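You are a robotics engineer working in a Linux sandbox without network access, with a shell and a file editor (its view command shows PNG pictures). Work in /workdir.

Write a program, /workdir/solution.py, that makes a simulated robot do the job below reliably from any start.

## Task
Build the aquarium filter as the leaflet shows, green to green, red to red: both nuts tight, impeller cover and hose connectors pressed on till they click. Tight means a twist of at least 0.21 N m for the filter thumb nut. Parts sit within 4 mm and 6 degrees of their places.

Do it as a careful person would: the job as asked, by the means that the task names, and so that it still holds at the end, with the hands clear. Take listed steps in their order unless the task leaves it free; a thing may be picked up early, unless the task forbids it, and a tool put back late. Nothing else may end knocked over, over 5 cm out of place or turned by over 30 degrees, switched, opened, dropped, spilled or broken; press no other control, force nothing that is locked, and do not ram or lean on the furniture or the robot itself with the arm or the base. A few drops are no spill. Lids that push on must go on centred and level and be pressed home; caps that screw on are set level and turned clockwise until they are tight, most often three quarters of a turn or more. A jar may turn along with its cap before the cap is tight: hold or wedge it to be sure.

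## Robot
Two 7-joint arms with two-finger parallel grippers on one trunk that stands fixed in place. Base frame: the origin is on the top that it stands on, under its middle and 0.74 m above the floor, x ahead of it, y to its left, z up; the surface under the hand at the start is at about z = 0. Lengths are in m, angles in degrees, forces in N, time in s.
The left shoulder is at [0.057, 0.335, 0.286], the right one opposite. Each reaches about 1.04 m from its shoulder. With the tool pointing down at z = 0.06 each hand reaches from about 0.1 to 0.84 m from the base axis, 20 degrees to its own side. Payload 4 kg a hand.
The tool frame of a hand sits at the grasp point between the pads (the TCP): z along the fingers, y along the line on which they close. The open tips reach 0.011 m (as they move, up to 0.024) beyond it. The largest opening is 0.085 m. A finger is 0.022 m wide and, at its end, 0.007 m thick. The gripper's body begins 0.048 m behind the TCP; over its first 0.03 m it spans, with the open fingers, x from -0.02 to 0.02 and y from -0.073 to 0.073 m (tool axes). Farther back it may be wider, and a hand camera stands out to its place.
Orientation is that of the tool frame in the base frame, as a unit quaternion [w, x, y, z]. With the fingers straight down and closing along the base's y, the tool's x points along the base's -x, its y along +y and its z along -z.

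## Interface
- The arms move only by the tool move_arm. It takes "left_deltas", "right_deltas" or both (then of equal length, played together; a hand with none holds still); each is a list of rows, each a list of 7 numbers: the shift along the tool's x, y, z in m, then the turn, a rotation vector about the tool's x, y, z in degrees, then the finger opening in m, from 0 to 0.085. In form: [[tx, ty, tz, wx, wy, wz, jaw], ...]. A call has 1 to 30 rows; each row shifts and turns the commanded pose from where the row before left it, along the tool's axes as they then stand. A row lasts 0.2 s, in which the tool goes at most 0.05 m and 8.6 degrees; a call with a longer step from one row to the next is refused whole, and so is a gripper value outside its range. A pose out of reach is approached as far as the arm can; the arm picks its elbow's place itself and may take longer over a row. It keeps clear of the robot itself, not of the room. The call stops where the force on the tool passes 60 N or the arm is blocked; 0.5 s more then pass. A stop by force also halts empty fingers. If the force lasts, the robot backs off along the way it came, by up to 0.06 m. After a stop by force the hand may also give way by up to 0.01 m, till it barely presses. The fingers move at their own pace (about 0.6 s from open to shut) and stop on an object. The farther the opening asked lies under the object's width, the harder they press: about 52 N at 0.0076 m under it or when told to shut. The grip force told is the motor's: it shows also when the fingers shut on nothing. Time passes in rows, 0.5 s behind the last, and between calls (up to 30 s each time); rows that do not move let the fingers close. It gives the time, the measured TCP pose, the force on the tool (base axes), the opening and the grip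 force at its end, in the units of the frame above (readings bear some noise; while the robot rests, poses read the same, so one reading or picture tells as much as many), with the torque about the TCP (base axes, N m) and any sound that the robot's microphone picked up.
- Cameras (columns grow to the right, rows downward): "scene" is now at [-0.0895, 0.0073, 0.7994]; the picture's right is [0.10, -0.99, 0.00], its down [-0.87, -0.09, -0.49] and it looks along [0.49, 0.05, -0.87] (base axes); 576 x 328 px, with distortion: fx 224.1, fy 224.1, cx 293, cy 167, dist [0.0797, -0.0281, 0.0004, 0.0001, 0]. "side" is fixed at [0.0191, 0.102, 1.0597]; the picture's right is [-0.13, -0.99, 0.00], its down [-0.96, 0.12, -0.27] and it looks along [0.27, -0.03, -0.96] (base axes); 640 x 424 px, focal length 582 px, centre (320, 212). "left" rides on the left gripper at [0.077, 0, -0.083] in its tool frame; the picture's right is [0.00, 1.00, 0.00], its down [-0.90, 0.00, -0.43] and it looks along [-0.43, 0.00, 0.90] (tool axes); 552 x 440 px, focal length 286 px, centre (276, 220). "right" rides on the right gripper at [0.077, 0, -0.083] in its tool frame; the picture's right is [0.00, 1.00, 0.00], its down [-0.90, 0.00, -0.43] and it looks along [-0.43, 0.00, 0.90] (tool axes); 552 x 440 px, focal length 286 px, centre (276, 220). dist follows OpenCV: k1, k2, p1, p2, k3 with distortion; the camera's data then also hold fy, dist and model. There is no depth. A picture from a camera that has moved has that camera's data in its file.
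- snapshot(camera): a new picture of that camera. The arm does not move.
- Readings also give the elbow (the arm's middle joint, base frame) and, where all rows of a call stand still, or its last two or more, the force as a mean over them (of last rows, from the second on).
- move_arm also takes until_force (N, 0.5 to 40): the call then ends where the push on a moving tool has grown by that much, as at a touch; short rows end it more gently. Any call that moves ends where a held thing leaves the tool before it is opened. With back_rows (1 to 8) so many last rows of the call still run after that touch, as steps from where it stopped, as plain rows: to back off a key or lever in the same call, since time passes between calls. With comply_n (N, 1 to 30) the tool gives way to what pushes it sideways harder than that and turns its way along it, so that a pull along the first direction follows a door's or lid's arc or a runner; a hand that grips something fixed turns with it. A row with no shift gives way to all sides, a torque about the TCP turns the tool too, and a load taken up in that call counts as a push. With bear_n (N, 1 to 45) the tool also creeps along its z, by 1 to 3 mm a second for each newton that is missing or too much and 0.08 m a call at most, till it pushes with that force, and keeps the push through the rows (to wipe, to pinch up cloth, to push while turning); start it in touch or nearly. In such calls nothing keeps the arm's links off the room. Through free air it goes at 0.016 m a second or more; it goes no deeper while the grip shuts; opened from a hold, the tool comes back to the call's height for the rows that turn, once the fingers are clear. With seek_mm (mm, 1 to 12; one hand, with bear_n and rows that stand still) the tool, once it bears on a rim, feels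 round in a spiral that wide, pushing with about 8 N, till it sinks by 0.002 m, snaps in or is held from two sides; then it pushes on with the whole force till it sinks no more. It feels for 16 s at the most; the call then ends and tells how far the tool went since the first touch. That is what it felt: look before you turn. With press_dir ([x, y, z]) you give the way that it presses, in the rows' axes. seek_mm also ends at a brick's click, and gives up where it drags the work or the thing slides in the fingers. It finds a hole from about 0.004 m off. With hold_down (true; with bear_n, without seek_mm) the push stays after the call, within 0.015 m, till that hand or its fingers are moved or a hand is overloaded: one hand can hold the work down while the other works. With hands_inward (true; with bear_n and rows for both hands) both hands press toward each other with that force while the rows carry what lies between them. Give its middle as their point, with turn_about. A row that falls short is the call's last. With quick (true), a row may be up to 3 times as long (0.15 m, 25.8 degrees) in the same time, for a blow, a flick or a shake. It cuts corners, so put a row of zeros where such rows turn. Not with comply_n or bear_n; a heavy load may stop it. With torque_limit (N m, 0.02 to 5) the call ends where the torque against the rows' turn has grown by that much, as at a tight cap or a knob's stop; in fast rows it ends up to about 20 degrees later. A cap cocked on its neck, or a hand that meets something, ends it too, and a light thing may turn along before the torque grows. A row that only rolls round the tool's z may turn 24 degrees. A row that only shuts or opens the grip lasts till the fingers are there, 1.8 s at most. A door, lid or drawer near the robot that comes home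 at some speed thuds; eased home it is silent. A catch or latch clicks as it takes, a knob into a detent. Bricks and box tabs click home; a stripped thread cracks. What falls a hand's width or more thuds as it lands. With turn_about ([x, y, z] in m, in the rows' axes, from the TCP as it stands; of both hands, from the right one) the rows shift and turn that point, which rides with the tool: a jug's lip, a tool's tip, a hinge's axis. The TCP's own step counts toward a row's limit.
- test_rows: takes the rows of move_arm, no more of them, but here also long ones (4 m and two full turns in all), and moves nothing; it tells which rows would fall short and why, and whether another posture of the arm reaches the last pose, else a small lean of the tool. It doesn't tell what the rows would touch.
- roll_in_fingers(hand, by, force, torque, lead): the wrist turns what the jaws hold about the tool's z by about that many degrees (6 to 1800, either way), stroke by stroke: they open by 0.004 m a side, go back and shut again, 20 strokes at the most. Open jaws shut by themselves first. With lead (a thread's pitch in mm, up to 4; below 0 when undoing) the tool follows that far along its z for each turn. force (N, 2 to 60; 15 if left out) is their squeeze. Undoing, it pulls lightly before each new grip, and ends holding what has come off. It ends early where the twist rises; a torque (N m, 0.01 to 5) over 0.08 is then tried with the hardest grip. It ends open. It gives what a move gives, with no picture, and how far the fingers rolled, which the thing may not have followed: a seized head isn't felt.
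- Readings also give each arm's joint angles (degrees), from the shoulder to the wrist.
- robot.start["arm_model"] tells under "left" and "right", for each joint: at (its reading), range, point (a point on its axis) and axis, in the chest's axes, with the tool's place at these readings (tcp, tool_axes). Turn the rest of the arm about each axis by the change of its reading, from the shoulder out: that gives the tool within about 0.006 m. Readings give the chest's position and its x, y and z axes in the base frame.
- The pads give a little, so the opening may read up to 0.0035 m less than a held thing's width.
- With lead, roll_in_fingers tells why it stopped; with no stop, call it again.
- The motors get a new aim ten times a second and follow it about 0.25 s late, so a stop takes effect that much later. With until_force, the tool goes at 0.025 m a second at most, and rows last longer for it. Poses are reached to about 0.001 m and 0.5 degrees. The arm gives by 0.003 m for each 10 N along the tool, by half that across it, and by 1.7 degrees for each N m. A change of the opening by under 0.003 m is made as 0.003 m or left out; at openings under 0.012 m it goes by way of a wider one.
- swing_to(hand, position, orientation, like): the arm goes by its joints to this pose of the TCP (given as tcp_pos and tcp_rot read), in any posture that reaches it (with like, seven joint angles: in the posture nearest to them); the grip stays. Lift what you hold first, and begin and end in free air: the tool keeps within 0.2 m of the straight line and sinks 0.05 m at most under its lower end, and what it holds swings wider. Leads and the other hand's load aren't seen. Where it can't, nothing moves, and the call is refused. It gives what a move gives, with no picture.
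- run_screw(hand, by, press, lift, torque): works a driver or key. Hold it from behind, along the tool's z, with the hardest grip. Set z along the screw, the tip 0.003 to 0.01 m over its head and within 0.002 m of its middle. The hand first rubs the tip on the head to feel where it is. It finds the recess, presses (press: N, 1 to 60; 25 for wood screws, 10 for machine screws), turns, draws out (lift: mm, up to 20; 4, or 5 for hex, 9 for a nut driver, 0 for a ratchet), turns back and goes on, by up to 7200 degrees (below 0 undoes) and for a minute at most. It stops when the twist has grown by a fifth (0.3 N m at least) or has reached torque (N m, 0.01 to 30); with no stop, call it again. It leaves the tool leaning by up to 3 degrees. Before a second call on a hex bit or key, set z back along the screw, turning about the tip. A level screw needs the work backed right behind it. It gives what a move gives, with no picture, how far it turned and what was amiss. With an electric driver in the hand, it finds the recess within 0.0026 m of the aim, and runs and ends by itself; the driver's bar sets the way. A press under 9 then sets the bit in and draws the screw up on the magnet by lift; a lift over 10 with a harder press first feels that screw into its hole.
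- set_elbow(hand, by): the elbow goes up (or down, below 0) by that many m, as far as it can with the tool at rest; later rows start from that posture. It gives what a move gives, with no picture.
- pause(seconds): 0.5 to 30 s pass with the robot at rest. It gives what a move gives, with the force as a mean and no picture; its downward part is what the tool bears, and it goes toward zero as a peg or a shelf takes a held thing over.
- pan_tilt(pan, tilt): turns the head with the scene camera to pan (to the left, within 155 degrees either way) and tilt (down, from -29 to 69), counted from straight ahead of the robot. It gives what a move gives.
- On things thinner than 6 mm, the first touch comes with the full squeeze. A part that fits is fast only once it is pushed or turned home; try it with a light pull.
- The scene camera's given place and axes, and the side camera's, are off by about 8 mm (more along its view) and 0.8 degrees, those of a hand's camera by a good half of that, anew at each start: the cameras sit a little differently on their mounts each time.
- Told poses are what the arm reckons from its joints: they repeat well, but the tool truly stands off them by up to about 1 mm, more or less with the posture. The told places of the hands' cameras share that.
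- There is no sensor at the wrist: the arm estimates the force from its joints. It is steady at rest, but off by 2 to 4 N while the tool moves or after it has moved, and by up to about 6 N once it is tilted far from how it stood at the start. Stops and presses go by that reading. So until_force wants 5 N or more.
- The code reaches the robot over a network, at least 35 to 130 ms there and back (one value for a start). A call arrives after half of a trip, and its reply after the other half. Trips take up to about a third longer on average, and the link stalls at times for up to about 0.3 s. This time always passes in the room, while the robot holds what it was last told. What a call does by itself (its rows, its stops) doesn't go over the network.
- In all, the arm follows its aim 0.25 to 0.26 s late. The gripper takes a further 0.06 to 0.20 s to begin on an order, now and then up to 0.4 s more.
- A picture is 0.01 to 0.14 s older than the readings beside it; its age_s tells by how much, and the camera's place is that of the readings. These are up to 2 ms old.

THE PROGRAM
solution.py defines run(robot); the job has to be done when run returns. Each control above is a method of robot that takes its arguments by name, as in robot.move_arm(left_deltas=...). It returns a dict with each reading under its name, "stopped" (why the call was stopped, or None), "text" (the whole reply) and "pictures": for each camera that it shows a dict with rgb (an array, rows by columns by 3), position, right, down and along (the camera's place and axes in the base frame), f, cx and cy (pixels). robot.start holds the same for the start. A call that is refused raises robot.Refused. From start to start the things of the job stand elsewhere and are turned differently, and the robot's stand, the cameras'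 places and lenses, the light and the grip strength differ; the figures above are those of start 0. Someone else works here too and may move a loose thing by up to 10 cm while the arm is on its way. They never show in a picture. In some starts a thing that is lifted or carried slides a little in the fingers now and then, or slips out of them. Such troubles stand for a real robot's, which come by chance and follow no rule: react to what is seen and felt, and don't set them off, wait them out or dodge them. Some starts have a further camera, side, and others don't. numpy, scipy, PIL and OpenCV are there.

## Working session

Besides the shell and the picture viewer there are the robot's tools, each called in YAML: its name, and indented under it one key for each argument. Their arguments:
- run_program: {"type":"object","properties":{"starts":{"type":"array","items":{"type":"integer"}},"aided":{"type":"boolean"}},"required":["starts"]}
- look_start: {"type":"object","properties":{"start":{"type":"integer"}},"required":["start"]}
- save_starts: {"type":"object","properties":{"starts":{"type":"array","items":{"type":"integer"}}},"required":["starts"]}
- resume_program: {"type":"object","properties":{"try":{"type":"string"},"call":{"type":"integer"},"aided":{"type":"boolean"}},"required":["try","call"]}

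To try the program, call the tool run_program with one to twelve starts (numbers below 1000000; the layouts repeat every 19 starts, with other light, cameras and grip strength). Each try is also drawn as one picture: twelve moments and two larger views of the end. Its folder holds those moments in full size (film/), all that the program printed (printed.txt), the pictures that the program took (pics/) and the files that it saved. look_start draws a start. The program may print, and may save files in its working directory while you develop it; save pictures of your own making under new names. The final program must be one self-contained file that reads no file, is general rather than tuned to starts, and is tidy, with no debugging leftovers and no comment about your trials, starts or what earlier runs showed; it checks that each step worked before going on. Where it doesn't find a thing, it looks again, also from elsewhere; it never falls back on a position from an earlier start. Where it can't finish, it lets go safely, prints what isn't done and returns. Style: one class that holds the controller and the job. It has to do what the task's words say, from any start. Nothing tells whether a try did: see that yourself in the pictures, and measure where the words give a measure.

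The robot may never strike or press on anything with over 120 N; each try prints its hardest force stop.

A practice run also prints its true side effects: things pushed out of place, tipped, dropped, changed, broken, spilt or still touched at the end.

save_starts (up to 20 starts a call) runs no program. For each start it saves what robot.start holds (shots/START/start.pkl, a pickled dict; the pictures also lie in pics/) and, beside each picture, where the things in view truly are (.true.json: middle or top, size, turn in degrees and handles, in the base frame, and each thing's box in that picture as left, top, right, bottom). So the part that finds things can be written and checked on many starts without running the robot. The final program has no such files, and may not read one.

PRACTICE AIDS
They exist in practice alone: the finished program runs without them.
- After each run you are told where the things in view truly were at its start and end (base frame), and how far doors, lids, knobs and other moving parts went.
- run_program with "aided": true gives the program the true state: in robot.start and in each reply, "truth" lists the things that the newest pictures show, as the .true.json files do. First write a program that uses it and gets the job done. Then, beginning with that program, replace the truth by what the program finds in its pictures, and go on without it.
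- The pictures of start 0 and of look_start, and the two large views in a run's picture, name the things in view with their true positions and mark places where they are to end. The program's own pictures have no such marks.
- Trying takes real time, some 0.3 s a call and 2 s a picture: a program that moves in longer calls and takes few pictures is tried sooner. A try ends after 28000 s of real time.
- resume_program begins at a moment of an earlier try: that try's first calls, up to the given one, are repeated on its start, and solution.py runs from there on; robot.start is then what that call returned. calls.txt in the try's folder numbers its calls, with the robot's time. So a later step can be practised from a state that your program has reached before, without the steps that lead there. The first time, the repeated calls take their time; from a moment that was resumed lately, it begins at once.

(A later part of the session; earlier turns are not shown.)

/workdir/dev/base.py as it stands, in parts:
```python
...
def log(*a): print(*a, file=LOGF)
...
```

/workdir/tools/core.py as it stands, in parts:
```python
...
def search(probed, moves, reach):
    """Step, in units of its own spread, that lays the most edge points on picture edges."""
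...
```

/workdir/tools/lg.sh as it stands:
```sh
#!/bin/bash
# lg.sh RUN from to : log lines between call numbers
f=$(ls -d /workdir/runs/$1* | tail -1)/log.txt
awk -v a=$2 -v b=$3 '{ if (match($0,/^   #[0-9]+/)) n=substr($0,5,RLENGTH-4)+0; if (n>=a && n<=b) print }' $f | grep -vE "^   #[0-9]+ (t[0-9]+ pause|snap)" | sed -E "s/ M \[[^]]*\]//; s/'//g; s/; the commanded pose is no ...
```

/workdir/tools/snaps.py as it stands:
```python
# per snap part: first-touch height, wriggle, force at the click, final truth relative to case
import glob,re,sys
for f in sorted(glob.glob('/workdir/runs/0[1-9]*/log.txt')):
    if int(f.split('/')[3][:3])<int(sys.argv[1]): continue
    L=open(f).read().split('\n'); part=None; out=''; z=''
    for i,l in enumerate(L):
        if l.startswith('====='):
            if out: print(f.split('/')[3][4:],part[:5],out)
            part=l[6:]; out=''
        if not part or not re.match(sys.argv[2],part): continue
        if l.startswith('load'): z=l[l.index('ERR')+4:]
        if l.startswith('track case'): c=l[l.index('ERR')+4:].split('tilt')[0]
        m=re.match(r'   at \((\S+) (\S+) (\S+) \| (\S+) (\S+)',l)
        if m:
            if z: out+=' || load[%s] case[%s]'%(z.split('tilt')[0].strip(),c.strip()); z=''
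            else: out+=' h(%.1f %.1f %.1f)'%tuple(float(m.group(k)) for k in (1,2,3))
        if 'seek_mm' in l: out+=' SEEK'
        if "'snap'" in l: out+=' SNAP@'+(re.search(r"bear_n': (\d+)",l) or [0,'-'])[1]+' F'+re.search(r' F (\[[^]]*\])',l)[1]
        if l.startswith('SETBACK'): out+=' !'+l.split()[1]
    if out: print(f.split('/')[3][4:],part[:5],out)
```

```bash
cd /workdir && cat tools/pr.sh; tools/lg.sh 026_start109 498 530 230 | grep -v pause
```

```text
#!/bin/bash
# press phases of a run
grep -E "bear_n|^   at |TILT|SETBACK|=====|TRUTH|^load|^pick|until_force': 6" runs/$1*/log.txt | sed -E "s/'press_dir': \[[^]]*\], //; s/'//g; s/move_arm //; s/stopped in row.*//; s/\{heard.*//; s/rows: [0-9]+, //; s/, jaw: [0-9.]+//; s/score.*change//" | cut -c1-${2:-190}
   #498 t1224 move_arm r {until_force: 7, rows: 6, sum: [-0.0, 0.0, -30.0, 0.0, 0.0, 0.0], jaw: 5.0} -> [430.9, 40.8, 77.5] F [-0.5, -0.7, -1.4] gap 15.1 38N   
load red connector score 0.58 fill 0.79 n 84 tries 2 change (-3.79 -0.02 3.95 | -0.06 2.24 -0.00) ERR -3.6 -1.6 -4.3 tilt 2/0 BAD
   #501 test r 11 every row is in reach
   #502 t1229 move_arm r {rows: 15, sum: [-197.6, -39.4, -115.6, -0.4, -2.4, -17.7], jaw: 5.0} -> [276.1, -88.4, 196.1] F [0.1, -0.6, 0.0] gap 15.1 38N   
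convey True cpu 0.0
   #503 t1230 move_arm r {rows: 1, sum: [-0.2, -0.1, -9.0, 0.0, -0.0, -0.0], jaw: 5.0} -> [275.9, -87.7, 205.4] F [0.0, -2.1, -0.8] gap 15.1 38N   
load red connector score 0.46 fill 0.89 n 83 tries 2 change (-0.13 0.02 0.24 | -0.03 0.75 -0.00) ERR -2.2 -2.4 -4.2 tilt 0/2 BAD
track case score 0.72 fill 0.99 n 319 (-0.31 0.06 -1.04 | 0.00 0.01 -0.12) [273.1 -33.7 -1.0 yaw -89.5 tilt 0.2] ERR -1.9 -0.5 -1.0 tilt 0/0 
   #506 t1234 move_arm r {until_force: 12, rows: 1, sum: [1.4, -0.2, 25.7, 0.0, -0.7, 0.1], jaw: 5.0} -> [274.9, -87.6, 179.3] F [1.4, 0.4, 0.0] gap 15.1 37N   
load red connector score 0.41 fill 0.87 n 82 tries 2 change (-0.07 -0.02 0.03 | -0.05 0.05 -0.01) ERR -2.4 -2.6 -4.4 tilt 0/3 BAD
track case score 0.72 fill 0.99 n 275 (-0.17 0.21 -0.92 | 0.00 0.00 -0.02) [273.3 -33.5 -0.9 yaw -89.5 tilt 0.2] ERR -1.6 -0.3 -0.9 tilt 0/0 
   #509 t1238 move_arm r {rows: 1, sum: [0.5, 0.1, 4.0, 0.0, -0.0, 0.0], jaw: 5.0} -> [275.7, -87.5, 174.6] F [0.2, -0.9, 0.6] gap 15.1 37N   
   at (0.31 0.13 16.68 | 0.33 0.02 0.09)
   #510 t1241 move_arm r {until_force: 6, rows: 11, sum: [0.6, 0.0, 11.0, 0.0, 0.0, 0.0], jaw: 5.0} -> [276.8, -87.1, 164.4] F [0.7, -0.8, 1.0] gap 15.1 37N   
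   at (-0.75 0.84 6.47 | 0.29 0.18 0.09)
   #511 t1242 move_arm r {until_force: 6, rows: 9, sum: [0.5, 0.0, 8.5, 0.0, 0.0, 0.0], jaw: 5.0} -> [276.7, -87.1, 163.5] F [0.7, -1.1, 0.8] gap 15.1 37N STOP stopped in row 5 (right hand): the force on the tool changed by as muc
   #512 t1244 move_arm r {bear_n: 10, press_dir: [-0.28096249767618403, -0.0706709224105697, 0.9571132094090001], rows: 5, sum: [0.0, 0.0, 0.0, 0.0, 0.0, 0.0], jaw: 5.0} -> [276.9, -87.3, 163.5] F [1.9, -1.5, 10.0] gap 15.1 38N   
   #513 t1246 move_arm r {bear_n: 15, press_dir: [-0.2849620540402396, -0.07077466577611857, 0.955922368417774], rows: 5, sum: [0.1, -0.3, -0.0, 0.0, 0.0, 0.0], jaw: 5.0} -> [276.8, -87.4, 163.5] F [3.1, -1.4, 16.5] gap 15.1 38N  
   #514 t1247 move_arm r {bear_n: 20, press_dir: [-0.28838028973875507, -0.07236638252990908, 0.9547774165582922], rows: 5, sum: [0.2, -0.2, -0.0, 0.0, 0.0, 0.0], jaw: 5.0} -> [276.6, -87.3, 163.5] F [4.1, -2.3, 21.0] gap 15.1 37N
   #515 t1249 move_arm r {bear_n: 25, press_dir: [-0.2874700721143207, -0.07378073990482979, 0.9549436423463337], rows: 5, sum: [0.2, -0.0, -0.0, 0.0, 0.0, 0.0], jaw: 5.0} -> [276.6, -87.4, 163.5] F [3.7, -1.9, 25.6] gap 15.1 38N 
   #516 t1250 move_arm r {bear_n: 30, press_dir: [-0.2900629347625953, -0.07316723288491161, 0.9542065027596888], rows: 5, sum: [0.3, -0.1, -0.0, 0.0, 0.0, 0.0], jaw: 5.0} -> [276.8, -87.4, 163.5] F [3.2, -2.6, 30.5] gap 15.1 38N 
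   #517 t1252 move_arm r {bear_n: 35, press_dir: [-0.28991741120534603, -0.0736356758375535, 0.9542146938314967], rows: 5, sum: [0.2, -0.2, -0.0, 0.0, 0.0, 0.0], jaw: 5.0} -> [276.7, -87.2, 163.4] F [4.3, -4.0, 37.4] gap 15.1 37N 
   #518 t1254 move_arm r {bear_n: 40, press_dir: [-0.2891180405444008, -0.07474276396495651, 0.9543711426204402], rows: 5, sum: [0.1, -0.0, -0.0, 0.0, 0.0, 0.0], jaw: 5.0} -> [276.9, -87.1, 163.3] F [5.2, -2.8, 43.9] gap 15.1 37N 
   #519 t1255 move_arm r {bear_n: 45, press_dir: [-0.2950001127367501, -0.07605093095342055, 0.9524658468346374], rows: 5, sum: [-0.1, -0.2, 0.0, 0.0, 0.0, 0.0], jaw: 5.0} -> [276.9, -86.6, 163.2] F [6.4, -3.0, 47.8] gap 15.1 38N 
   #520 t1257 move_arm r {bear_n: 45, press_dir: [-0.29671971610126174, -0.0766613266231682, 0.951882582610462], rows: 5, sum: [-0.5, 0.1, 0.0, 0.0, 0.0, 0.0], jaw: 5.0} -> [276.9, -86.7, 163.2] F [6.3, -2.3, 47.7] gap 15.1 38N   
   at (-1.93 0.82 5.22 | 0.40 1.05 0.04)
   #521 t1258 move_arm r {rows: 1, sum: [-0.5, 0.1, -14.3, 0.0, 0.0, 0.0], jaw: 5.0} -> [274.6, -89.2, 160.2] F [6.6, 1.7, 6.2] gap 15.1 38N   
   #522 t1258 move_arm r {rows: 1, sum: [-0.1, 0.0, -1.9, 0.0, 0.0, 0.0], jaw: 5.0} -> [274.6, -89.3, 160.2] F [6.1, 2.7, 2.5] gap 15.1 38N   
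SETBACK #522 the red connector does not click
   #524 t1261 move_arm r {until_force: 6, rows: 12, sum: [-0.8, 0.1, -22.7, 0.0, 0.0, 0.0], jaw: 5.0} -> [273.9, -90.2, 164.0] F [-0.1, -1.6, 0.4] gap 15.1 37N STOP stopped in row 4 (right hand): the force on the tool changed by a
   TRUTH #525 red hose connector now [0.27, -0.1, 0.138] -10.0 26 was [0.432, 0.04, 0.024]
   #525 t1262 move_arm r {rows: 1, sum: [0.0, 0.0, 0.0, 0.0, 0.0, 0.0], jaw: 22.1} -> [273.9, -90.2, 164.0] F [0.0, -1.5, 0.2] gap 21.6 0N   
   #526 t1264 move_arm r {rows: 3, sum: [-1.1, 0.1, -30.0, 0.0, 0.0, 0.0], jaw: 22.1} -> [272.9, -89.5, 194.2] F [-0.4, -0.8, -0.1] gap 22.0 0N   
   #527 t1265 move_arm r {rows: 1, sum: [-1.1, 0.1, -30.0, 0.0, 0.0, 0.0], jaw: 85.0} -> [273.0, -89.6, 224.1] F [0.1, -1.6, -0.1] gap 85.0 0N   
   #528 t1266 move_arm r {rows: 1, sum: [0.0, 0.0, 0.0, 0.0, 0.0, 0.0], jaw: 85.0} -> [273.0, -89.7, 224.0] F [0.1, -1.5, 0.1] gap 85.0 0N   
   #529 t1266 move_arm r {rows: 1, sum: [0.0, 0.0, 0.0, 0.0, 0.0, 0.0], jaw: 85.0} -> [273.0, -89.7, 224.1] F [0.1, -1.5, -0.1] gap 85.0 0N   
   #530 t1275 swing_to r {position: [0.254, -0.126, 0.32]} -> [253.9, -126.1, 320.1] F [0.6, -0.3, -0.6] gap 85.0 0N   
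```

```bash
cd /workdir && for r in runs/026*; do echo "## $r"; awk '/^pick .* connector.*fits/{buf=""} /^(load .* connector|track .* connector)/{buf=buf"\n"$0} /bear_n/{if(buf!=""){print buf; buf=""}}' $r/log.txt | grep -v '^$' | grep -v "^track" | sed -E 's/ connector//; s/fill [0-9.]+ //' | cut -c1-140 | awk 'NR%3==1 || NR%3==0'; done; cd tools; CROP=176,120,376,340 python3 show.py 026_start109 3 2 500 505 508
```

```text
## runs/026_start105
load red score 0.70 n 88 tries 1 change (-1.02 0.01 1.02 | -0.04 1.00 -0.00) ERR -1.2 0.0 -0.6 tilt 1/0
load red score 0.62 n 89 tries 1 change (0.04 -0.01 -0.01 | 0.02 -0.15 -0.00) ERR -0.5 -0.4 -0.6 tilt 1/2
load green score 0.68 n 89 tries 1 change (-0.33 -0.04 0.65 | -0.05 0.80 -0.00) ERR -0.7 -0.1 0.4 tilt 1/0
load green score 0.65 n 89 tries 1 change (0.03 -0.06 -0.11 | -0.11 -0.11 0.01) ERR 0.0 -0.1 -0.1 tilt 1/1
## runs/026_start107
load red score 0.73 n 86 tries 1 change (-1.15 0.05 1.00 | 0.05 0.54 0.00) ERR -0.5 -0.4 -0.4 tilt 1/0
load red score 0.61 n 85 tries 1 change (0.03 -0.00 0.05 | -0.03 -0.10 0.00) ERR -0.7 1.4 -2.1 tilt 0/2
load red score 0.52 n 84 tries 2 change (-1.34 0.07 1.00 | 0.12 1.76 -0.02) ERR -1.9 0.2 -3.4 tilt 2/1 BAD
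load red score 0.55 n 85 tries 2 change (-0.09 -0.03 0.24 | -0.16 0.25 0.03) ERR 0.9 1.5 -3.3 tilt 0/3 BAD
load red score 0.45 n 85 tries 2 change (0.05 -0.05 0.05 | -0.01 -0.30 0.02) ERR 0.7 1.5 -2.7 tilt 0/3
load red score 0.54 n 84 tries 2 change (-0.29 -0.02 0.08 | -0.04 1.05 0.01) ERR -1.1 -0.3 -0.7 tilt 1/1
load red score 0.51 n 85 tries 2 change (0.21 -0.01 -0.17 | 0.01 -0.70 0.00) ERR -0.8 -0.2 -1.2 tilt 1/2
load green score 0.72 n 87 tries 1 change (-0.01 -0.02 -0.06 | 0.01 0.00 0.00) ERR -0.2 0.6 -0.3 tilt 0/1
load green score 0.67 n 87 tries 1 change (-0.06 -0.00 0.09 | 0.03 0.21 -0.00) ERR 0.0 -0.1 -0.2 tilt 0/1
## runs/026_start109
load red score 0.58 n 84 tries 2 change (-3.79 -0.02 3.95 | -0.06 2.24 -0.00) ERR -3.6 -1.6 -4.3 tilt 2/0 BAD
load red score 0.41 n 82 tries 2 change (-0.07 -0.02 0.03 | -0.05 0.05 -0.01) ERR -2.4 -2.6 -4.4 tilt 0/3 BAD
## runs/026_start110
load red score 0.61 n 84 tries 1 change (-2.10 0.16 1.96 | 0.14 1.54 0.00) ERR -1.0 -0.4 -1.1 tilt 1/0
load red score 0.46 n 84 tries 2 change (-0.83 0.07 0.82 | -0.07 0.01 -0.04) ERR -0.8 -1.4 -2.3 tilt 0/2
load green score 0.74 n 89 tries 1 change (-0.44 0.02 0.58 | -0.00 0.53 -0.00) ERR -0.2 0.1 -0.5 tilt 1/0
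load green score 0.58 n 89 tries 1 change (0.05 0.02 -0.07 | -0.05 -0.15 -0.00) ERR -0.7 1.0 -0.4 tilt 0/1
## runs/026_start111
load red score 0.66 n 86 tries 1 change (-1.02 0.05 1.05 | 0.13 0.90 0.00) ERR -1.2 -0.1 -0.9 tilt 1/0
load red score 0.66 n 86 tries 1 change (0.01 -0.01 -0.03 | 0.03 -0.06 -0.00) ERR -0.9 -0.6 -0.6 tilt 1/2
load green score 0.71 n 86 tries 1 change (-1.19 0.04 1.50 | 0.09 1.18 0.00) ERR -0.4 -1.1 -0.6 tilt 1/0
load green score 0.68 n 87 tries 1 change (0.07 -0.01 -0.14 | -0.09 -0.27 0.01) ERR -0.3 -0.8 -0.8 tilt 1/2
## runs/026_start112
load red score 0.73 n 88 tries 1 change (-0.30 0.01 0.35 | 0.00 0.55 -0.00) ERR -0.0 -1.2 1.1 tilt 1/0
load red score 0.55 n 87 tries 2 change (-0.89 -0.05 0.97 | -0.13 0.36 0.05) ERR 0.5 -0.8 -0.2 tilt 0/1
load green score 0.74 n 87 tries 1 change (-0.54 0.03 0.14 | 0.03 0.54 0.00) ERR 0.7 -0.8 1.1 tilt 1/0
load green score 0.66 n 89 tries 1 change (-0.06 0.00 0.07 | 0.01 0.20 -0.00) ERR 0.6 -1.3 0.2 tilt 0/1
## runs/026_start113
load red score 0.69 n 85 tries 1 change (-1.49 0.11 1.66 | 0.03 1.32 -0.00) ERR -0.1 -0.7 -1.2 tilt 1/0
load red score 0.62 n 85 tries 1 change (0.10 -0.06 -0.10 | -0.10 -0.35 0.01) ERR -0.6 -0.8 -1.4 tilt 1/2
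load green score 0.75 n 83 tries 1 change (-1.07 0.07 0.83 | 0.11 0.89 -0.00) ERR -0.8 0.1 -0.6 tilt 1/0
load green score 0.76 n 85 tries 1 change (-0.04 0.00 0.05 | 0.00 0.13 -0.00) ERR -0.6 -0.2 -0.5 tilt 1/1
## runs/026_start117
load red score 0.68 n 85 tries 1 change (-1.26 0.06 0.52 | 0.00 1.03 -0.00) ERR 0.2 0.2 0.1 tilt 1/0
load red score 0.62 n 85 tries 1 change (0.05 -0.00 -0.03 | -0.04 -0.21 0.00) ERR -0.2 0.6 -0.3 tilt 0/1
load green score 0.70 n 91 tries 1 change (0.07 -0.02 0.39 | 0.04 0.62 0.00) ERR 0.0 0.1 0.2 tilt 0/0
load green score 0.63 n 91 tries 1 change (-0.05 0.00 -0.03 | 0.05 0.13 -0.00) ERR 0.2 0.7 -0.8 tilt 0/1
```

View /workdir/view/a.png

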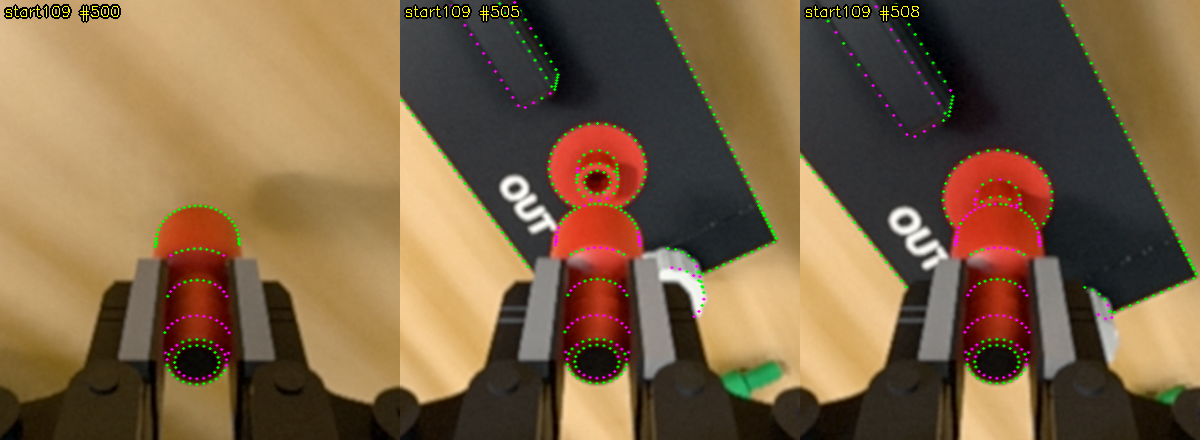

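```bash
cd /workdir && cat > tools/pr2.py <<'EOF'
import re,sys,glob,numpy as np
# compact press table: lateral values as (radial, tangential) w.r.t. the arm base
def show(run,which):
    L=open(glob.glob('/workdir/runs/%s*/log.txt'%run)[0]).read().split('\n')
    i=[k for k,l in enumerate(L) if l.startswith('===== '+which)][0]
    j=min([k for k,l in enumerate(L) if k>i and l.startswith(('=====','END'))])
    L=L[i:j]; b=[k for k,l in enumerate(L) if 'bear_n' in l]
    last=max(k for k,l in enumerate(L[:b[-1]]) if l.startswith('load'))
    if len(sys.argv)>3 and sys.argv[3]=='first': last=max(k for k,l in enumerate(L[:b[0]]) if l.startswith('load'))
    e=lambda l:np.array([float(x) for x in re.search(r'ERR (\S+) (\S+) (\S+)',l).groups()])
    rel=e(L[last+1])-e(L[last]); p0=None; print('##',run,which,end=' ')
    for l in L[last:]:
        m=re.search(r'#(\d+) t\d+ move_arm (\w) (\{.*\}) -> (\[.*?\]) F (\[.*?\]) M (\[.*?\]) gap (\S+) (\S+)',l)
        if l.startswith('SETBACK'): print(l); break
        if not m: continue
        a,p,F,M=[eval(m.group(k)) for k in (3,4,5,6)]; p=np.array(p)
        r=p[:2]-[60,330 if m.group(2)=='l' else -330]; d=np.linalg.norm(r); r/=d; R=np.array([r,[-r[1],r[0]]])
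        if p0 is None: p0=p; print(m.group(2),'reach %.0f'%d,'true-believed',(R@rel[:2]).round(1),round(rel[2],1),'grip',m.group(8))
        print('  %s %-5s d %5.1f %5.1f %5.1f F %5.1f %5.1f %5.1f M %5.2f %5.2f g%s %s'%(m.group(1),'b%d'%a['bear_n']+'s'*('seek_mm' in a) if 'bear_n' in a else 'u%d'%a['until_force'] if 'until_force' in a else '',*R@(p-p0)[:2],(p-p0)[2],*R@F[:2],F[2],*R@M[:2],m.group(7),'SNAP' if 'heard' in l else 'STOP' if 'STOP' in l else ''))
        if a['jaw']>20: break
for run in sys.argv[1].split(','): show(run,sys.argv[2])
EOF
python3 tools/pr2.py 026_start113,026_start107,026_start111,026_start117,026_start105,026_start110 green
```

```text
## 026_start113 green l reach 372 true-believed [0.5 0.3] 0.7 grip 41N
  561       d   0.0   0.0   0.0 F  -0.1   0.4   1.2 M  0.11 -0.23 g15.0 
  562 u6    d  -0.8  -0.1  -5.8 F  -0.9   0.5   0.8 M  0.04 -0.13 g15.0 STOP
  563 b8s   d  -4.9  -2.4 -11.9 F   4.3  -1.3   5.4 M  0.28 -0.45 g15.0 
  564 u5    d  -4.8  -1.9 -11.9 F  -1.1  -1.0  -0.5 M  0.32 -0.41 g15.0 STOP
  565 u6    d  -4.8  -1.9 -11.9 F  -1.4  -0.9  -0.6 M  0.34 -0.46 g15.0 STOP
  566 b10   d  -4.9  -1.9 -11.9 F  -3.5  -1.6  11.3 M  0.34 -0.42 g15.0 
  567 b15   d  -4.7  -2.1 -12.0 F  -5.6  -0.6  16.8 M  0.39 -0.37 g15.0 
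  568 b20   d  -4.4  -2.1 -13.0 F  -7.5  -2.8  23.7 M  0.39 -0.24 g15.0 
  569 b25   d  -3.8  -2.2 -15.9 F  -7.5   0.6  29.4 M  0.06 -0.03 g15.0 SNAP
  570       d  -3.8  -2.1 -15.9 F  -1.1  -1.3   7.8 M  0.08 -0.16 g15.0 
  571       d  -3.8  -2.0 -15.9 F   0.4  -1.5   2.9 M  0.07 -0.21 g15.0 
  572       d  -5.1  -0.7 -17.0 F   0.1   0.5  -0.2 M -0.01 -0.09 g22.0 
## 026_start107 green l reach 321 true-believed [ 0.4 -0.3] 0.4 grip 42N
  597       d   0.0   0.0   0.0 F  -1.7  -2.6   1.5 M  0.39 -0.33 g15.6 
  598 u6    d  -0.1   0.1  -6.8 F  -0.4  -0.8   2.2 M  0.09 -0.15 g15.6 STOP
  599 b8s   d  -5.1   0.3 -12.3 F   1.3  -2.4   8.7 M  0.17 -0.56 g15.6 
  600 u5    d  -5.0  -0.1 -12.4 F  -3.4  -3.0  -1.2 M  0.33 -0.62 g15.2 STOP
  601 u6    d  -5.0  -0.1 -12.4 F  -3.2  -2.9  -1.3 M  0.31 -0.61 g15.2 STOP
  602 b10   d  -5.1  -0.0 -12.4 F  -4.5  -3.6  10.7 M  0.30 -0.57 g15.6 
  603 b15   d  -5.1   0.1 -12.4 F  -7.0  -5.0  18.5 M  0.21 -0.51 g15.6 
  604 b20   d  -4.9   0.3 -15.8 F  -6.3  -5.2  17.5 M  0.23 -0.50 g15.6 
  605 b25   d  -4.7   0.4 -16.4 F  -7.7  -5.4  29.5 M  0.19 -0.42 g15.2 SNAP
  606       d  -5.1   0.3 -16.4 F  -2.8  -5.9   7.7 M  0.32 -0.51 g15.2 
  607       d  -5.1   0.3 -16.4 F  -1.3  -5.9   2.6 M  0.31 -0.53 g15.2 
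  608       d  -5.1   0.3 -16.4 F  -3.3  -2.8  -2.0 M  0.37 -0.62 g22.8 
## 026_start111 green r reach 356 true-believed [ 1.2 -0.3] 0.8 grip 41N
  583       d   0.0   0.0   0.0 F   1.8   1.2   1.5 M -0.16  0.37 g15.4 
  584 u6    d  -0.0  -0.1  -6.7 F   1.8   1.6   2.0 M -0.06  0.30 g15.4 STOP
  585 b8s   d  -4.8  -0.3 -12.4 F   5.3   0.5   9.8 M -0.12  0.08 g15.4 
  586 u5    d  -4.7  -0.2 -12.4 F   1.7   1.0   1.0 M -0.13  0.13 g15.4 STOP
  587 u6    d  -4.7  -0.2 -12.4 F   1.7   1.1   1.0 M -0.13  0.14 g15.4 STOP
  588 b10   d  -4.7  -0.3 -12.4 F  -0.8   1.1  10.5 M -0.09  0.22 g15.4 
  589 b15   d  -4.7  -0.4 -12.4 F  -2.1   2.8  15.2 M -0.03  0.26 g15.4 
  590 b20   d  -4.6  -0.4 -12.6 F  -4.3   2.6  22.5 M  0.07  0.41 g15.4 
  591 b25   d  -4.3  -0.3 -16.5 F  -5.6   4.2  24.5 M  0.02  0.51 g15.4 SNAP
  592       d  -4.1  -0.6 -17.0 F  -0.7   3.0   7.0 M -0.09  0.40 g15.4 
  593       d  -4.1  -0.7 -17.0 F   0.6   4.9   2.0 M -0.08  0.35 g15.4 
  594       d  -4.4  -2.5 -17.1 F   0.4   1.0   0.9 M -0.10  0.19 g22.7 
## 026_start117 green l reach 267 true-believed [ 0.1 -0.3] 1.1 grip 40N
  499       d   0.0   0.0   0.0 F   0.9   2.1  -0.8 M -0.28  0.05 g15.2 
  500 u6    d  -0.6   0.3  -8.0 F   1.5   2.4  -0.9 M -0.29  0.18 g15.2 STOP
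  501 b8s   d  -2.9   0.5 -13.4 F   3.1   0.7  -1.4 M -0.08  0.43 g15.2 STOP
  502 u5    d  -2.9   0.5 -13.4 F   3.1   0.6  -1.8 M -0.11  0.43 g15.2 STOP
  503 u6    d  -2.9   0.5 -13.4 F   3.0   0.5  -1.8 M -0.11  0.46 g15.2 STOP
  504 b10   d  -3.0   0.5 -13.5 F   2.1   1.6  10.8 M -0.07  0.48 g15.2 
  505 b15   d  -2.9   0.3 -13.5 F  -0.5   2.5  16.8 M -0.03  0.54 g15.2 
  506 b20   d  -2.8   0.3 -13.6 F  -1.6   2.7  22.0 M -0.02  0.60 g15.2 
  507 b25   d  -3.1   0.5 -17.5 F  -0.4   0.8  22.3 M  0.01  0.72 g15.2 SNAP
  508       d  -3.0   0.6 -18.1 F   4.0   0.4   3.2 M  0.15  0.56 g15.2 
  509       d  -3.1   0.5 -18.1 F   3.0  -0.7  -1.7 M  0.01  0.56 g22.0 
## 026_start105 green r reach 346 true-believed [0.3 1. ] 0.7 grip 44N
  550       d   0.0   0.0   0.0 F  -1.6   2.0   0.4 M -0.21 -0.14 g15.2 
  551 u6    d   0.9  -0.5  -9.8 F   0.2   2.3  -0.1 M -0.51  0.03 g15.2 STOP
  552 u6    d   0.7  -0.3  -9.8 F  -0.5   2.9   0.5 M -0.50  0.05 g15.2 STOP
  553 b10   d   0.3  -0.4 -10.7 F   2.0   0.2  11.0 M -0.39 -0.00 g15.2 
  554 b15   d   0.2  -0.5 -12.2 F   2.5   1.2  15.4 M -0.28  0.05 g15.2 
  555 b20   d   0.0  -0.2 -12.8 F   2.0   0.2  21.1 M -0.45  0.17 g15.2 
  556 b25   d   0.0  -0.1 -13.5 F   0.6   0.1  26.7 M -0.46  0.22 g15.2 
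  557 b30   d  -0.2  -0.5 -17.9 F   1.0  -1.5  28.0 M -0.09 -0.26 g15.2 SNAP
  558       d  -0.3  -0.2 -17.9 F   4.6  -0.3   9.4 M -0.11 -0.28 g15.2 
  559       d  -0.3  -0.2 -17.9 F   6.8  -0.6   2.2 M -0.14 -0.33 g15.2 
  560       d  -0.5  -0.2 -18.0 F  -1.0   0.8   0.5 M -0.15 -0.03 g22.0 
## 026_start110 green l reach 355 true-believed [ 0.1 -0.7] 0.5 grip 52N
  553       d   0.0   0.0   0.0 F   1.5  -1.1   2.2 M  0.38  0.07 g15.1 
  554 u6    d  -0.6  -0.3  -9.1 F   2.2  -1.2   1.9 M  0.37  0.23 g15.1 STOP
  555 b8s   d  -3.6  -0.5 -13.0 F   4.9   0.2   5.3 M  0.29  0.05 g15.1 
  556 u5    d  -3.6  -0.9 -13.4 F   5.4  -0.1   1.0 M  0.20  0.14 g15.1 STOP
  557 u6    d  -3.7  -0.8 -13.4 F   4.8   0.2   1.1 M  0.19 -0.00 g15.1 STOP
  558 b10   d  -3.6  -0.7 -13.4 F   4.3  -0.6   8.0 M  0.08  0.02 g15.1 
  559 b15   d  -3.7  -0.8 -13.9 F   3.3   0.5  14.6 M  0.15  0.09 g15.1 
  560 b20   d  -3.8  -0.6 -15.2 F   1.5  -0.1  19.9 M  0.01  0.26 g15.1 
  561 b25   d  -4.0  -0.6 -18.4 F   1.8  -0.9  21.4 M  0.20  0.16 g15.1 
  562 b30   d  -3.7  -0.4 -19.9 F  -0.1  -0.8  32.2 M  0.18  0.30 g15.1 SNAP
  563       d  -3.8  -0.3 -19.9 F   5.9  -1.5   9.2 M  0.26  0.08 g15.1 
  564       d  -3.8  -0.3 -19.9 F   7.3  -1.6   4.7 M  0.27  0.04 g15.1 
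  565       d  -3.9  -0.3 -20.0 F   2.3  -0.8   1.7 M  0.32  0.26 g22.3 
```

```bash
cd /workdir && python3 tools/snaps.py 26 "red|green|cover" | cut -c1-200; python3 tools/pr2.py 026_start113 red first;  python3 tools/pr2.py 026_start113,026_start105 cover
```

```text
start105 cover  || load[0.3 -0.6 0.2] case[0.2 0.0 -0.0] h(-0.0 0.1 3.4) SNAP@25 F[-0.5, 1.3, 26.5] h(-0.5 -0.4 -0.1) h(-0.2 -0.4 -0.1)
start105 red c  || load[-0.5 -0.4 -0.6] case[-0.3 -0.2 0.3] h(0.7 -0.6 9.6) SEEK h(-0.2 0.2 4.1) SNAP@25 F[2.6, -1.0, 22.8] h(-0.0 0.2 -0.3) h(-0.1 0.2 -0.7)
start105 green  || load[0.0 -0.1 -0.1] case[-0.7 0.6 0.6] h(-0.6 0.6 8.0) SNAP@30 F[1.8, 0.1, 28.0] h(-0.7 0.7 -0.1) h(-0.5 0.2 -0.1)
start107 cover  || load[-0.0 -1.0 0.6] case[-0.3 -0.3 0.1] h(-0.1 0.1 3.1) SNAP@25 F[-2.3, -0.5, 26.9] h(-0.5 0.2 0.3) h(-0.3 0.2 0.4)
start107 red c  || load[-0.7 1.4 -2.1] case[-0.0 -0.6 0.2] h(-0.0 -0.4 8.6) h(-0.6 -0.6 8.3) !#454 || load[-2.4 0.4 -2.9] case[0.0 -0.2 -0.2] h(-1.1 0.1 7.4) h(-2.6 0.4 7.0) !#479 || load[0.7 1.5 -2.7
start107 green  || load[0.0 -0.1 -0.2] case[-0.2 -0.6 0.2] h(0.2 0.2 10.0) SEEK h(4.0 1.0 4.4) SNAP@25 F[-7.4, 5.8, 29.5] h(3.4 0.6 0.4) h(3.7 0.8 0.4)
start109 cover  || load[-0.9 0.7 0.7] case[-0.8 0.5 -0.6] h(-0.5 0.2 3.5) SNAP@30 F[-1.2, 2.9, 30.3] h(-1.2 -0.1 -0.9) h(-0.8 -0.2 -0.9)
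start109 red c  || load[-2.4 -2.6 -4.4] case[-1.6 -0.3 -0.9] h(-0.8 0.8 6.5) h(-1.9 0.8 5.2) !#522 !#624 !#766 !#905 !#936 !#1078 !#1133 !#1165 !#1302
start110 cover  || load[0.3 0.7 1.1] case[-0.1 0.5 -0.0] h(-0.2 0.2 4.6) SNAP@25 F[1.2, 1.8, 25.1] h(-1.0 0.1 0.4) h(-1.0 0.0 0.4)
start110 red c  || load[-0.8 -1.4 -2.3] case[-0.9 0.5 -0.2] h(0.5 -0.5 6.2) SNAP@30 F[0.6, 0.3, 27.2] h(0.3 -0.6 -3.2) h(0.5 -0.6 -3.2)
start110 green  || load[-0.7 1.0 -0.4] case[-1.2 0.5 0.1] h(-0.1 -0.3 9.1) SEEK h(1.4 -0.5 4.8) SNAP@30 F[-0.7, -0.4, 32.2] h(1.4 -0.7 -1.7) h(1.6 -0.7 -1.7)
start111 cover  || load[-0.1 -0.1 0.5] case[-0.2 0.9 -0.2] h(-0.0 0.4 3.2) SNAP@20 F[-0.9, -0.8, 20.9] h(-0.7 0.2 -0.4) h(-0.7 0.3 -0.3)
start111 red c  || load[-0.9 -0.6 -0.6] case[0.7 0.2 0.6] h(0.1 0.2 9.8) SEEK h(1.4 -1.0 4.1) SNAP@25 F[-1.3, -0.8, 24.4] h(1.0 -0.8 -0.8) h(1.1 -0.9 -0.8)
start111 green  || load[-0.3 -0.8 -0.8] case[0.5 0.2 0.0] h(0.4 -0.3 9.6) SEEK h(3.0 -1.1 3.9) SNAP@25 F[-6.2, -3.3, 24.5] h(2.4 -1.1 -0.2) h(2.3 -0.9 -0.7)
start112 cover  || load[0.4 -1.4 1.0] case[0.6 -1.3 0.1] h(0.4 -0.2 2.8) SNAP@30 F[1.3, -0.1, 32.0] h(0.2 0.2 0.4) h(0.5 -0.3 0.7)
start112 red c  || load[0.5 -0.8 -0.2] case[0.9 -0.4 0.0] h(0.4 0.0 10.0) SEEK h(0.7 -0.1 4.4) SNAP@25 F[-0.5, -0.1, 22.7] h(0.2 -0.2 -0.0) h(0.4 -0.2 -0.8)
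start112 green  || load[0.6 -1.3 0.2] case[0.6 -0.8 0.6] h(0.0 0.0 11.1) SEEK h(0.8 -0.8 5.3) SNAP@25 F[2.3, -1.0, 23.6] h(0.7 -0.6 0.5) h(1.0 -0.8 0.5)
start113 cover  || load[-0.0 -0.8 0.1] case[0.4 -0.2 0.1] h(0.1 -0.2 3.6) SNAP@15 F[1.8, 0.7, 16.2] h(0.2 -0.4 0.4) h(0.2 -0.3 0.5)
start113 red c  || load[-0.6 -0.8 -1.4] case[0.2 0.5 0.2] h(0.6 0.1 8.6) h(-1.3 0.3 8.3) !#442 h(0.5 -0.7 4.9) SNAP@20 F[-1.1, -0.2, 17.3] h(0.8 -0.8 1.3) h(0.7 -0.8 1.0)
start113 green  || load[-0.6 -0.2 -0.5] case[-0.1 -0.4 0.2] h(0.5 -0.5 10.3) SEEK h(3.1 1.1 4.2) SNAP@25 F[-3.8, 6.5, 29.4] h(2.2 1.2 0.2) h(2.2 1.2 0.2)
start117 cover  || load[0.1 -0.8 0.7] case[-0.6 0.6 0.0] h(-0.0 0.1 3.8) SNAP@20 F[-0.1, -1.3, 20.6] h(-0.3 0.5 -0.0) h(-0.2 0.5 -0.0)
start117 red c  || load[-0.2 0.6 -0.3] case[0.6 0.8 0.3] h(-0.2 0.0 10.4) SEEK h(2.9 0.5 4.9) SNAP@20 F[-2.0, -3.7, 21.7] h(2.7 0.7 0.4) h(2.7 0.7 0.4)
start117 green  || load[0.2 0.7 -0.8] case[0.0 0.5 0.3] h(0.9 -0.6 9.5) SEEK h(1.6 -0.5 4.1) SNAP@25 F[0.6, 0.7, 22.3] h(1.6 -0.6 -0.0) h(1.5 -0.7 -0.6)
## 026_start113 red r reach 337 true-believed [1.5 0.3] 1.6 grip 42N
  429       d   0.0   0.0   0.0 F  -2.0   1.1  -0.6 M -0.20 -0.39 g15.0 
  430 u6    d  -0.9  -0.6  -9.0 F   0.5   1.4   0.0 M -0.17  0.05 g15.0 STOP
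  431 u6    d  -0.9  -0.6  -9.0 F   0.4   1.3  -0.3 M -0.18  0.06 g15.0 STOP
  432 b10   d  -1.1  -0.5  -8.9 F   0.0   0.3  11.0 M -0.11  0.25 g15.0 
  433 b15   d  -1.1  -0.6  -8.9 F  -0.3   1.1  17.8 M -0.08  0.31 g15.0 
  434 b20   d  -0.9  -0.6  -8.9 F  -1.1   0.1  22.2 M  0.02  0.39 g15.0 
  435 b25   d  -1.0  -0.7  -9.0 F   0.4   0.5  28.2 M  0.05  0.39 g15.0 
  436 b30   d  -0.7  -0.5  -9.1 F   0.3  -0.6  32.2 M  0.00  0.36 g15.0 
  437 b35   d  -0.4  -0.4  -9.3 F   2.6  -0.2  35.8 M -0.02  0.28 g15.0 
  438 b40   d  -0.4  -0.3  -9.2 F   3.1   0.4  40.2 M  0.03  0.35 g15.0 
  439 b45   d  -0.4  -0.3  -9.3 F   4.4   1.1  46.4 M  0.02  0.28 g15.0 
  440 b45   d  -0.4  -0.3  -9.3 F   4.5   1.2  46.3 M  0.01  0.30 g15.0 
  441       d  -3.5  -0.7 -13.2 F   6.7   2.3   7.8 M -0.10 -0.53 g15.0 
  442       d  -3.6  -0.8 -13.2 F   8.4   2.5   0.7 M -0.13 -0.58 g15.0 
SETBACK #442 the red connector does not click
## 026_start113 cover l reach 489 true-believed [-0.3  0.6] 0.0 grip 47N
  111       d   0.0   0.0   0.0 F   0.7  -0.5   0.9 M  0.16  0.14 g16.1 
  112 u6    d  -0.4   0.0 -11.6 F   0.3   0.4  -0.1 M -0.01  0.00 g16.1 
  113 u6    d  -0.5   0.1 -13.6 F   0.3   0.8   0.7 M -0.09  0.02 g16.1 STOP
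  114 b10   d  -0.7   0.0 -13.9 F  -0.4   1.2  10.7 M -0.02  0.17 g16.1 
  115 b15   d  -1.0   0.1 -14.8 F   0.2   1.9  16.2 M -0.08  0.18 g16.1 SNAP
  116       d  -0.9   0.2 -14.8 F   3.2   0.5   7.3 M  0.08  0.00 g16.1 
  117       d  -0.9   0.2 -14.7 F   4.6   0.6   3.3 M  0.08 -0.01 g16.1 
  118       d  -1.1   0.1 -14.9 F   0.8   0.2   0.9 M  0.05  0.14 g22.7 
## 026_start105 cover l reach 518 true-believed [-0.6  0.1] -0.2 grip 26N
  111       d   0.0   0.0   0.0 F  -1.2  -0.3  -0.2 M -0.14 -0.23 g15.6 
  112 u6    d  -0.7   0.1 -11.7 F  -0.7  -0.6   1.5 M -0.00 -0.22 g15.6 
  113 u6    d  -0.4   0.4 -13.7 F  -1.8  -0.9   6.8 M  0.13  0.05 g15.6 
  114 b10   d  -0.4   0.4 -13.8 F  -1.6   0.0  11.5 M  0.05  0.09 g15.6 
  115 b15   d  -0.4   0.4 -14.0 F  -1.7  -0.8  16.4 M  0.18  0.06 g15.6 
  116 b20   d  -0.7   0.5 -14.1 F  -0.9  -1.0  22.6 M  0.10  0.05 g15.6 
  117 b25   d  -1.0   0.5 -15.3 F  -1.4  -0.1  26.5 M -0.08  0.21 g15.6 SNAP
  118       d  -0.9   0.6 -15.3 F   2.5  -0.5  12.7 M -0.00 -0.19 g15.6 
  119       d  -0.9   0.6 -15.2 F   4.4  -0.8   7.2 M -0.03 -0.23 g15.6 
  120       d  -0.9   0.6 -15.2 F   6.9  -0.9   1.3 M -0.01 -0.26 g15.6 
  121       d  -1.0   0.7 -15.4 F   0.2  -0.9   1.7 M  0.03 -0.00 g23.6 
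```

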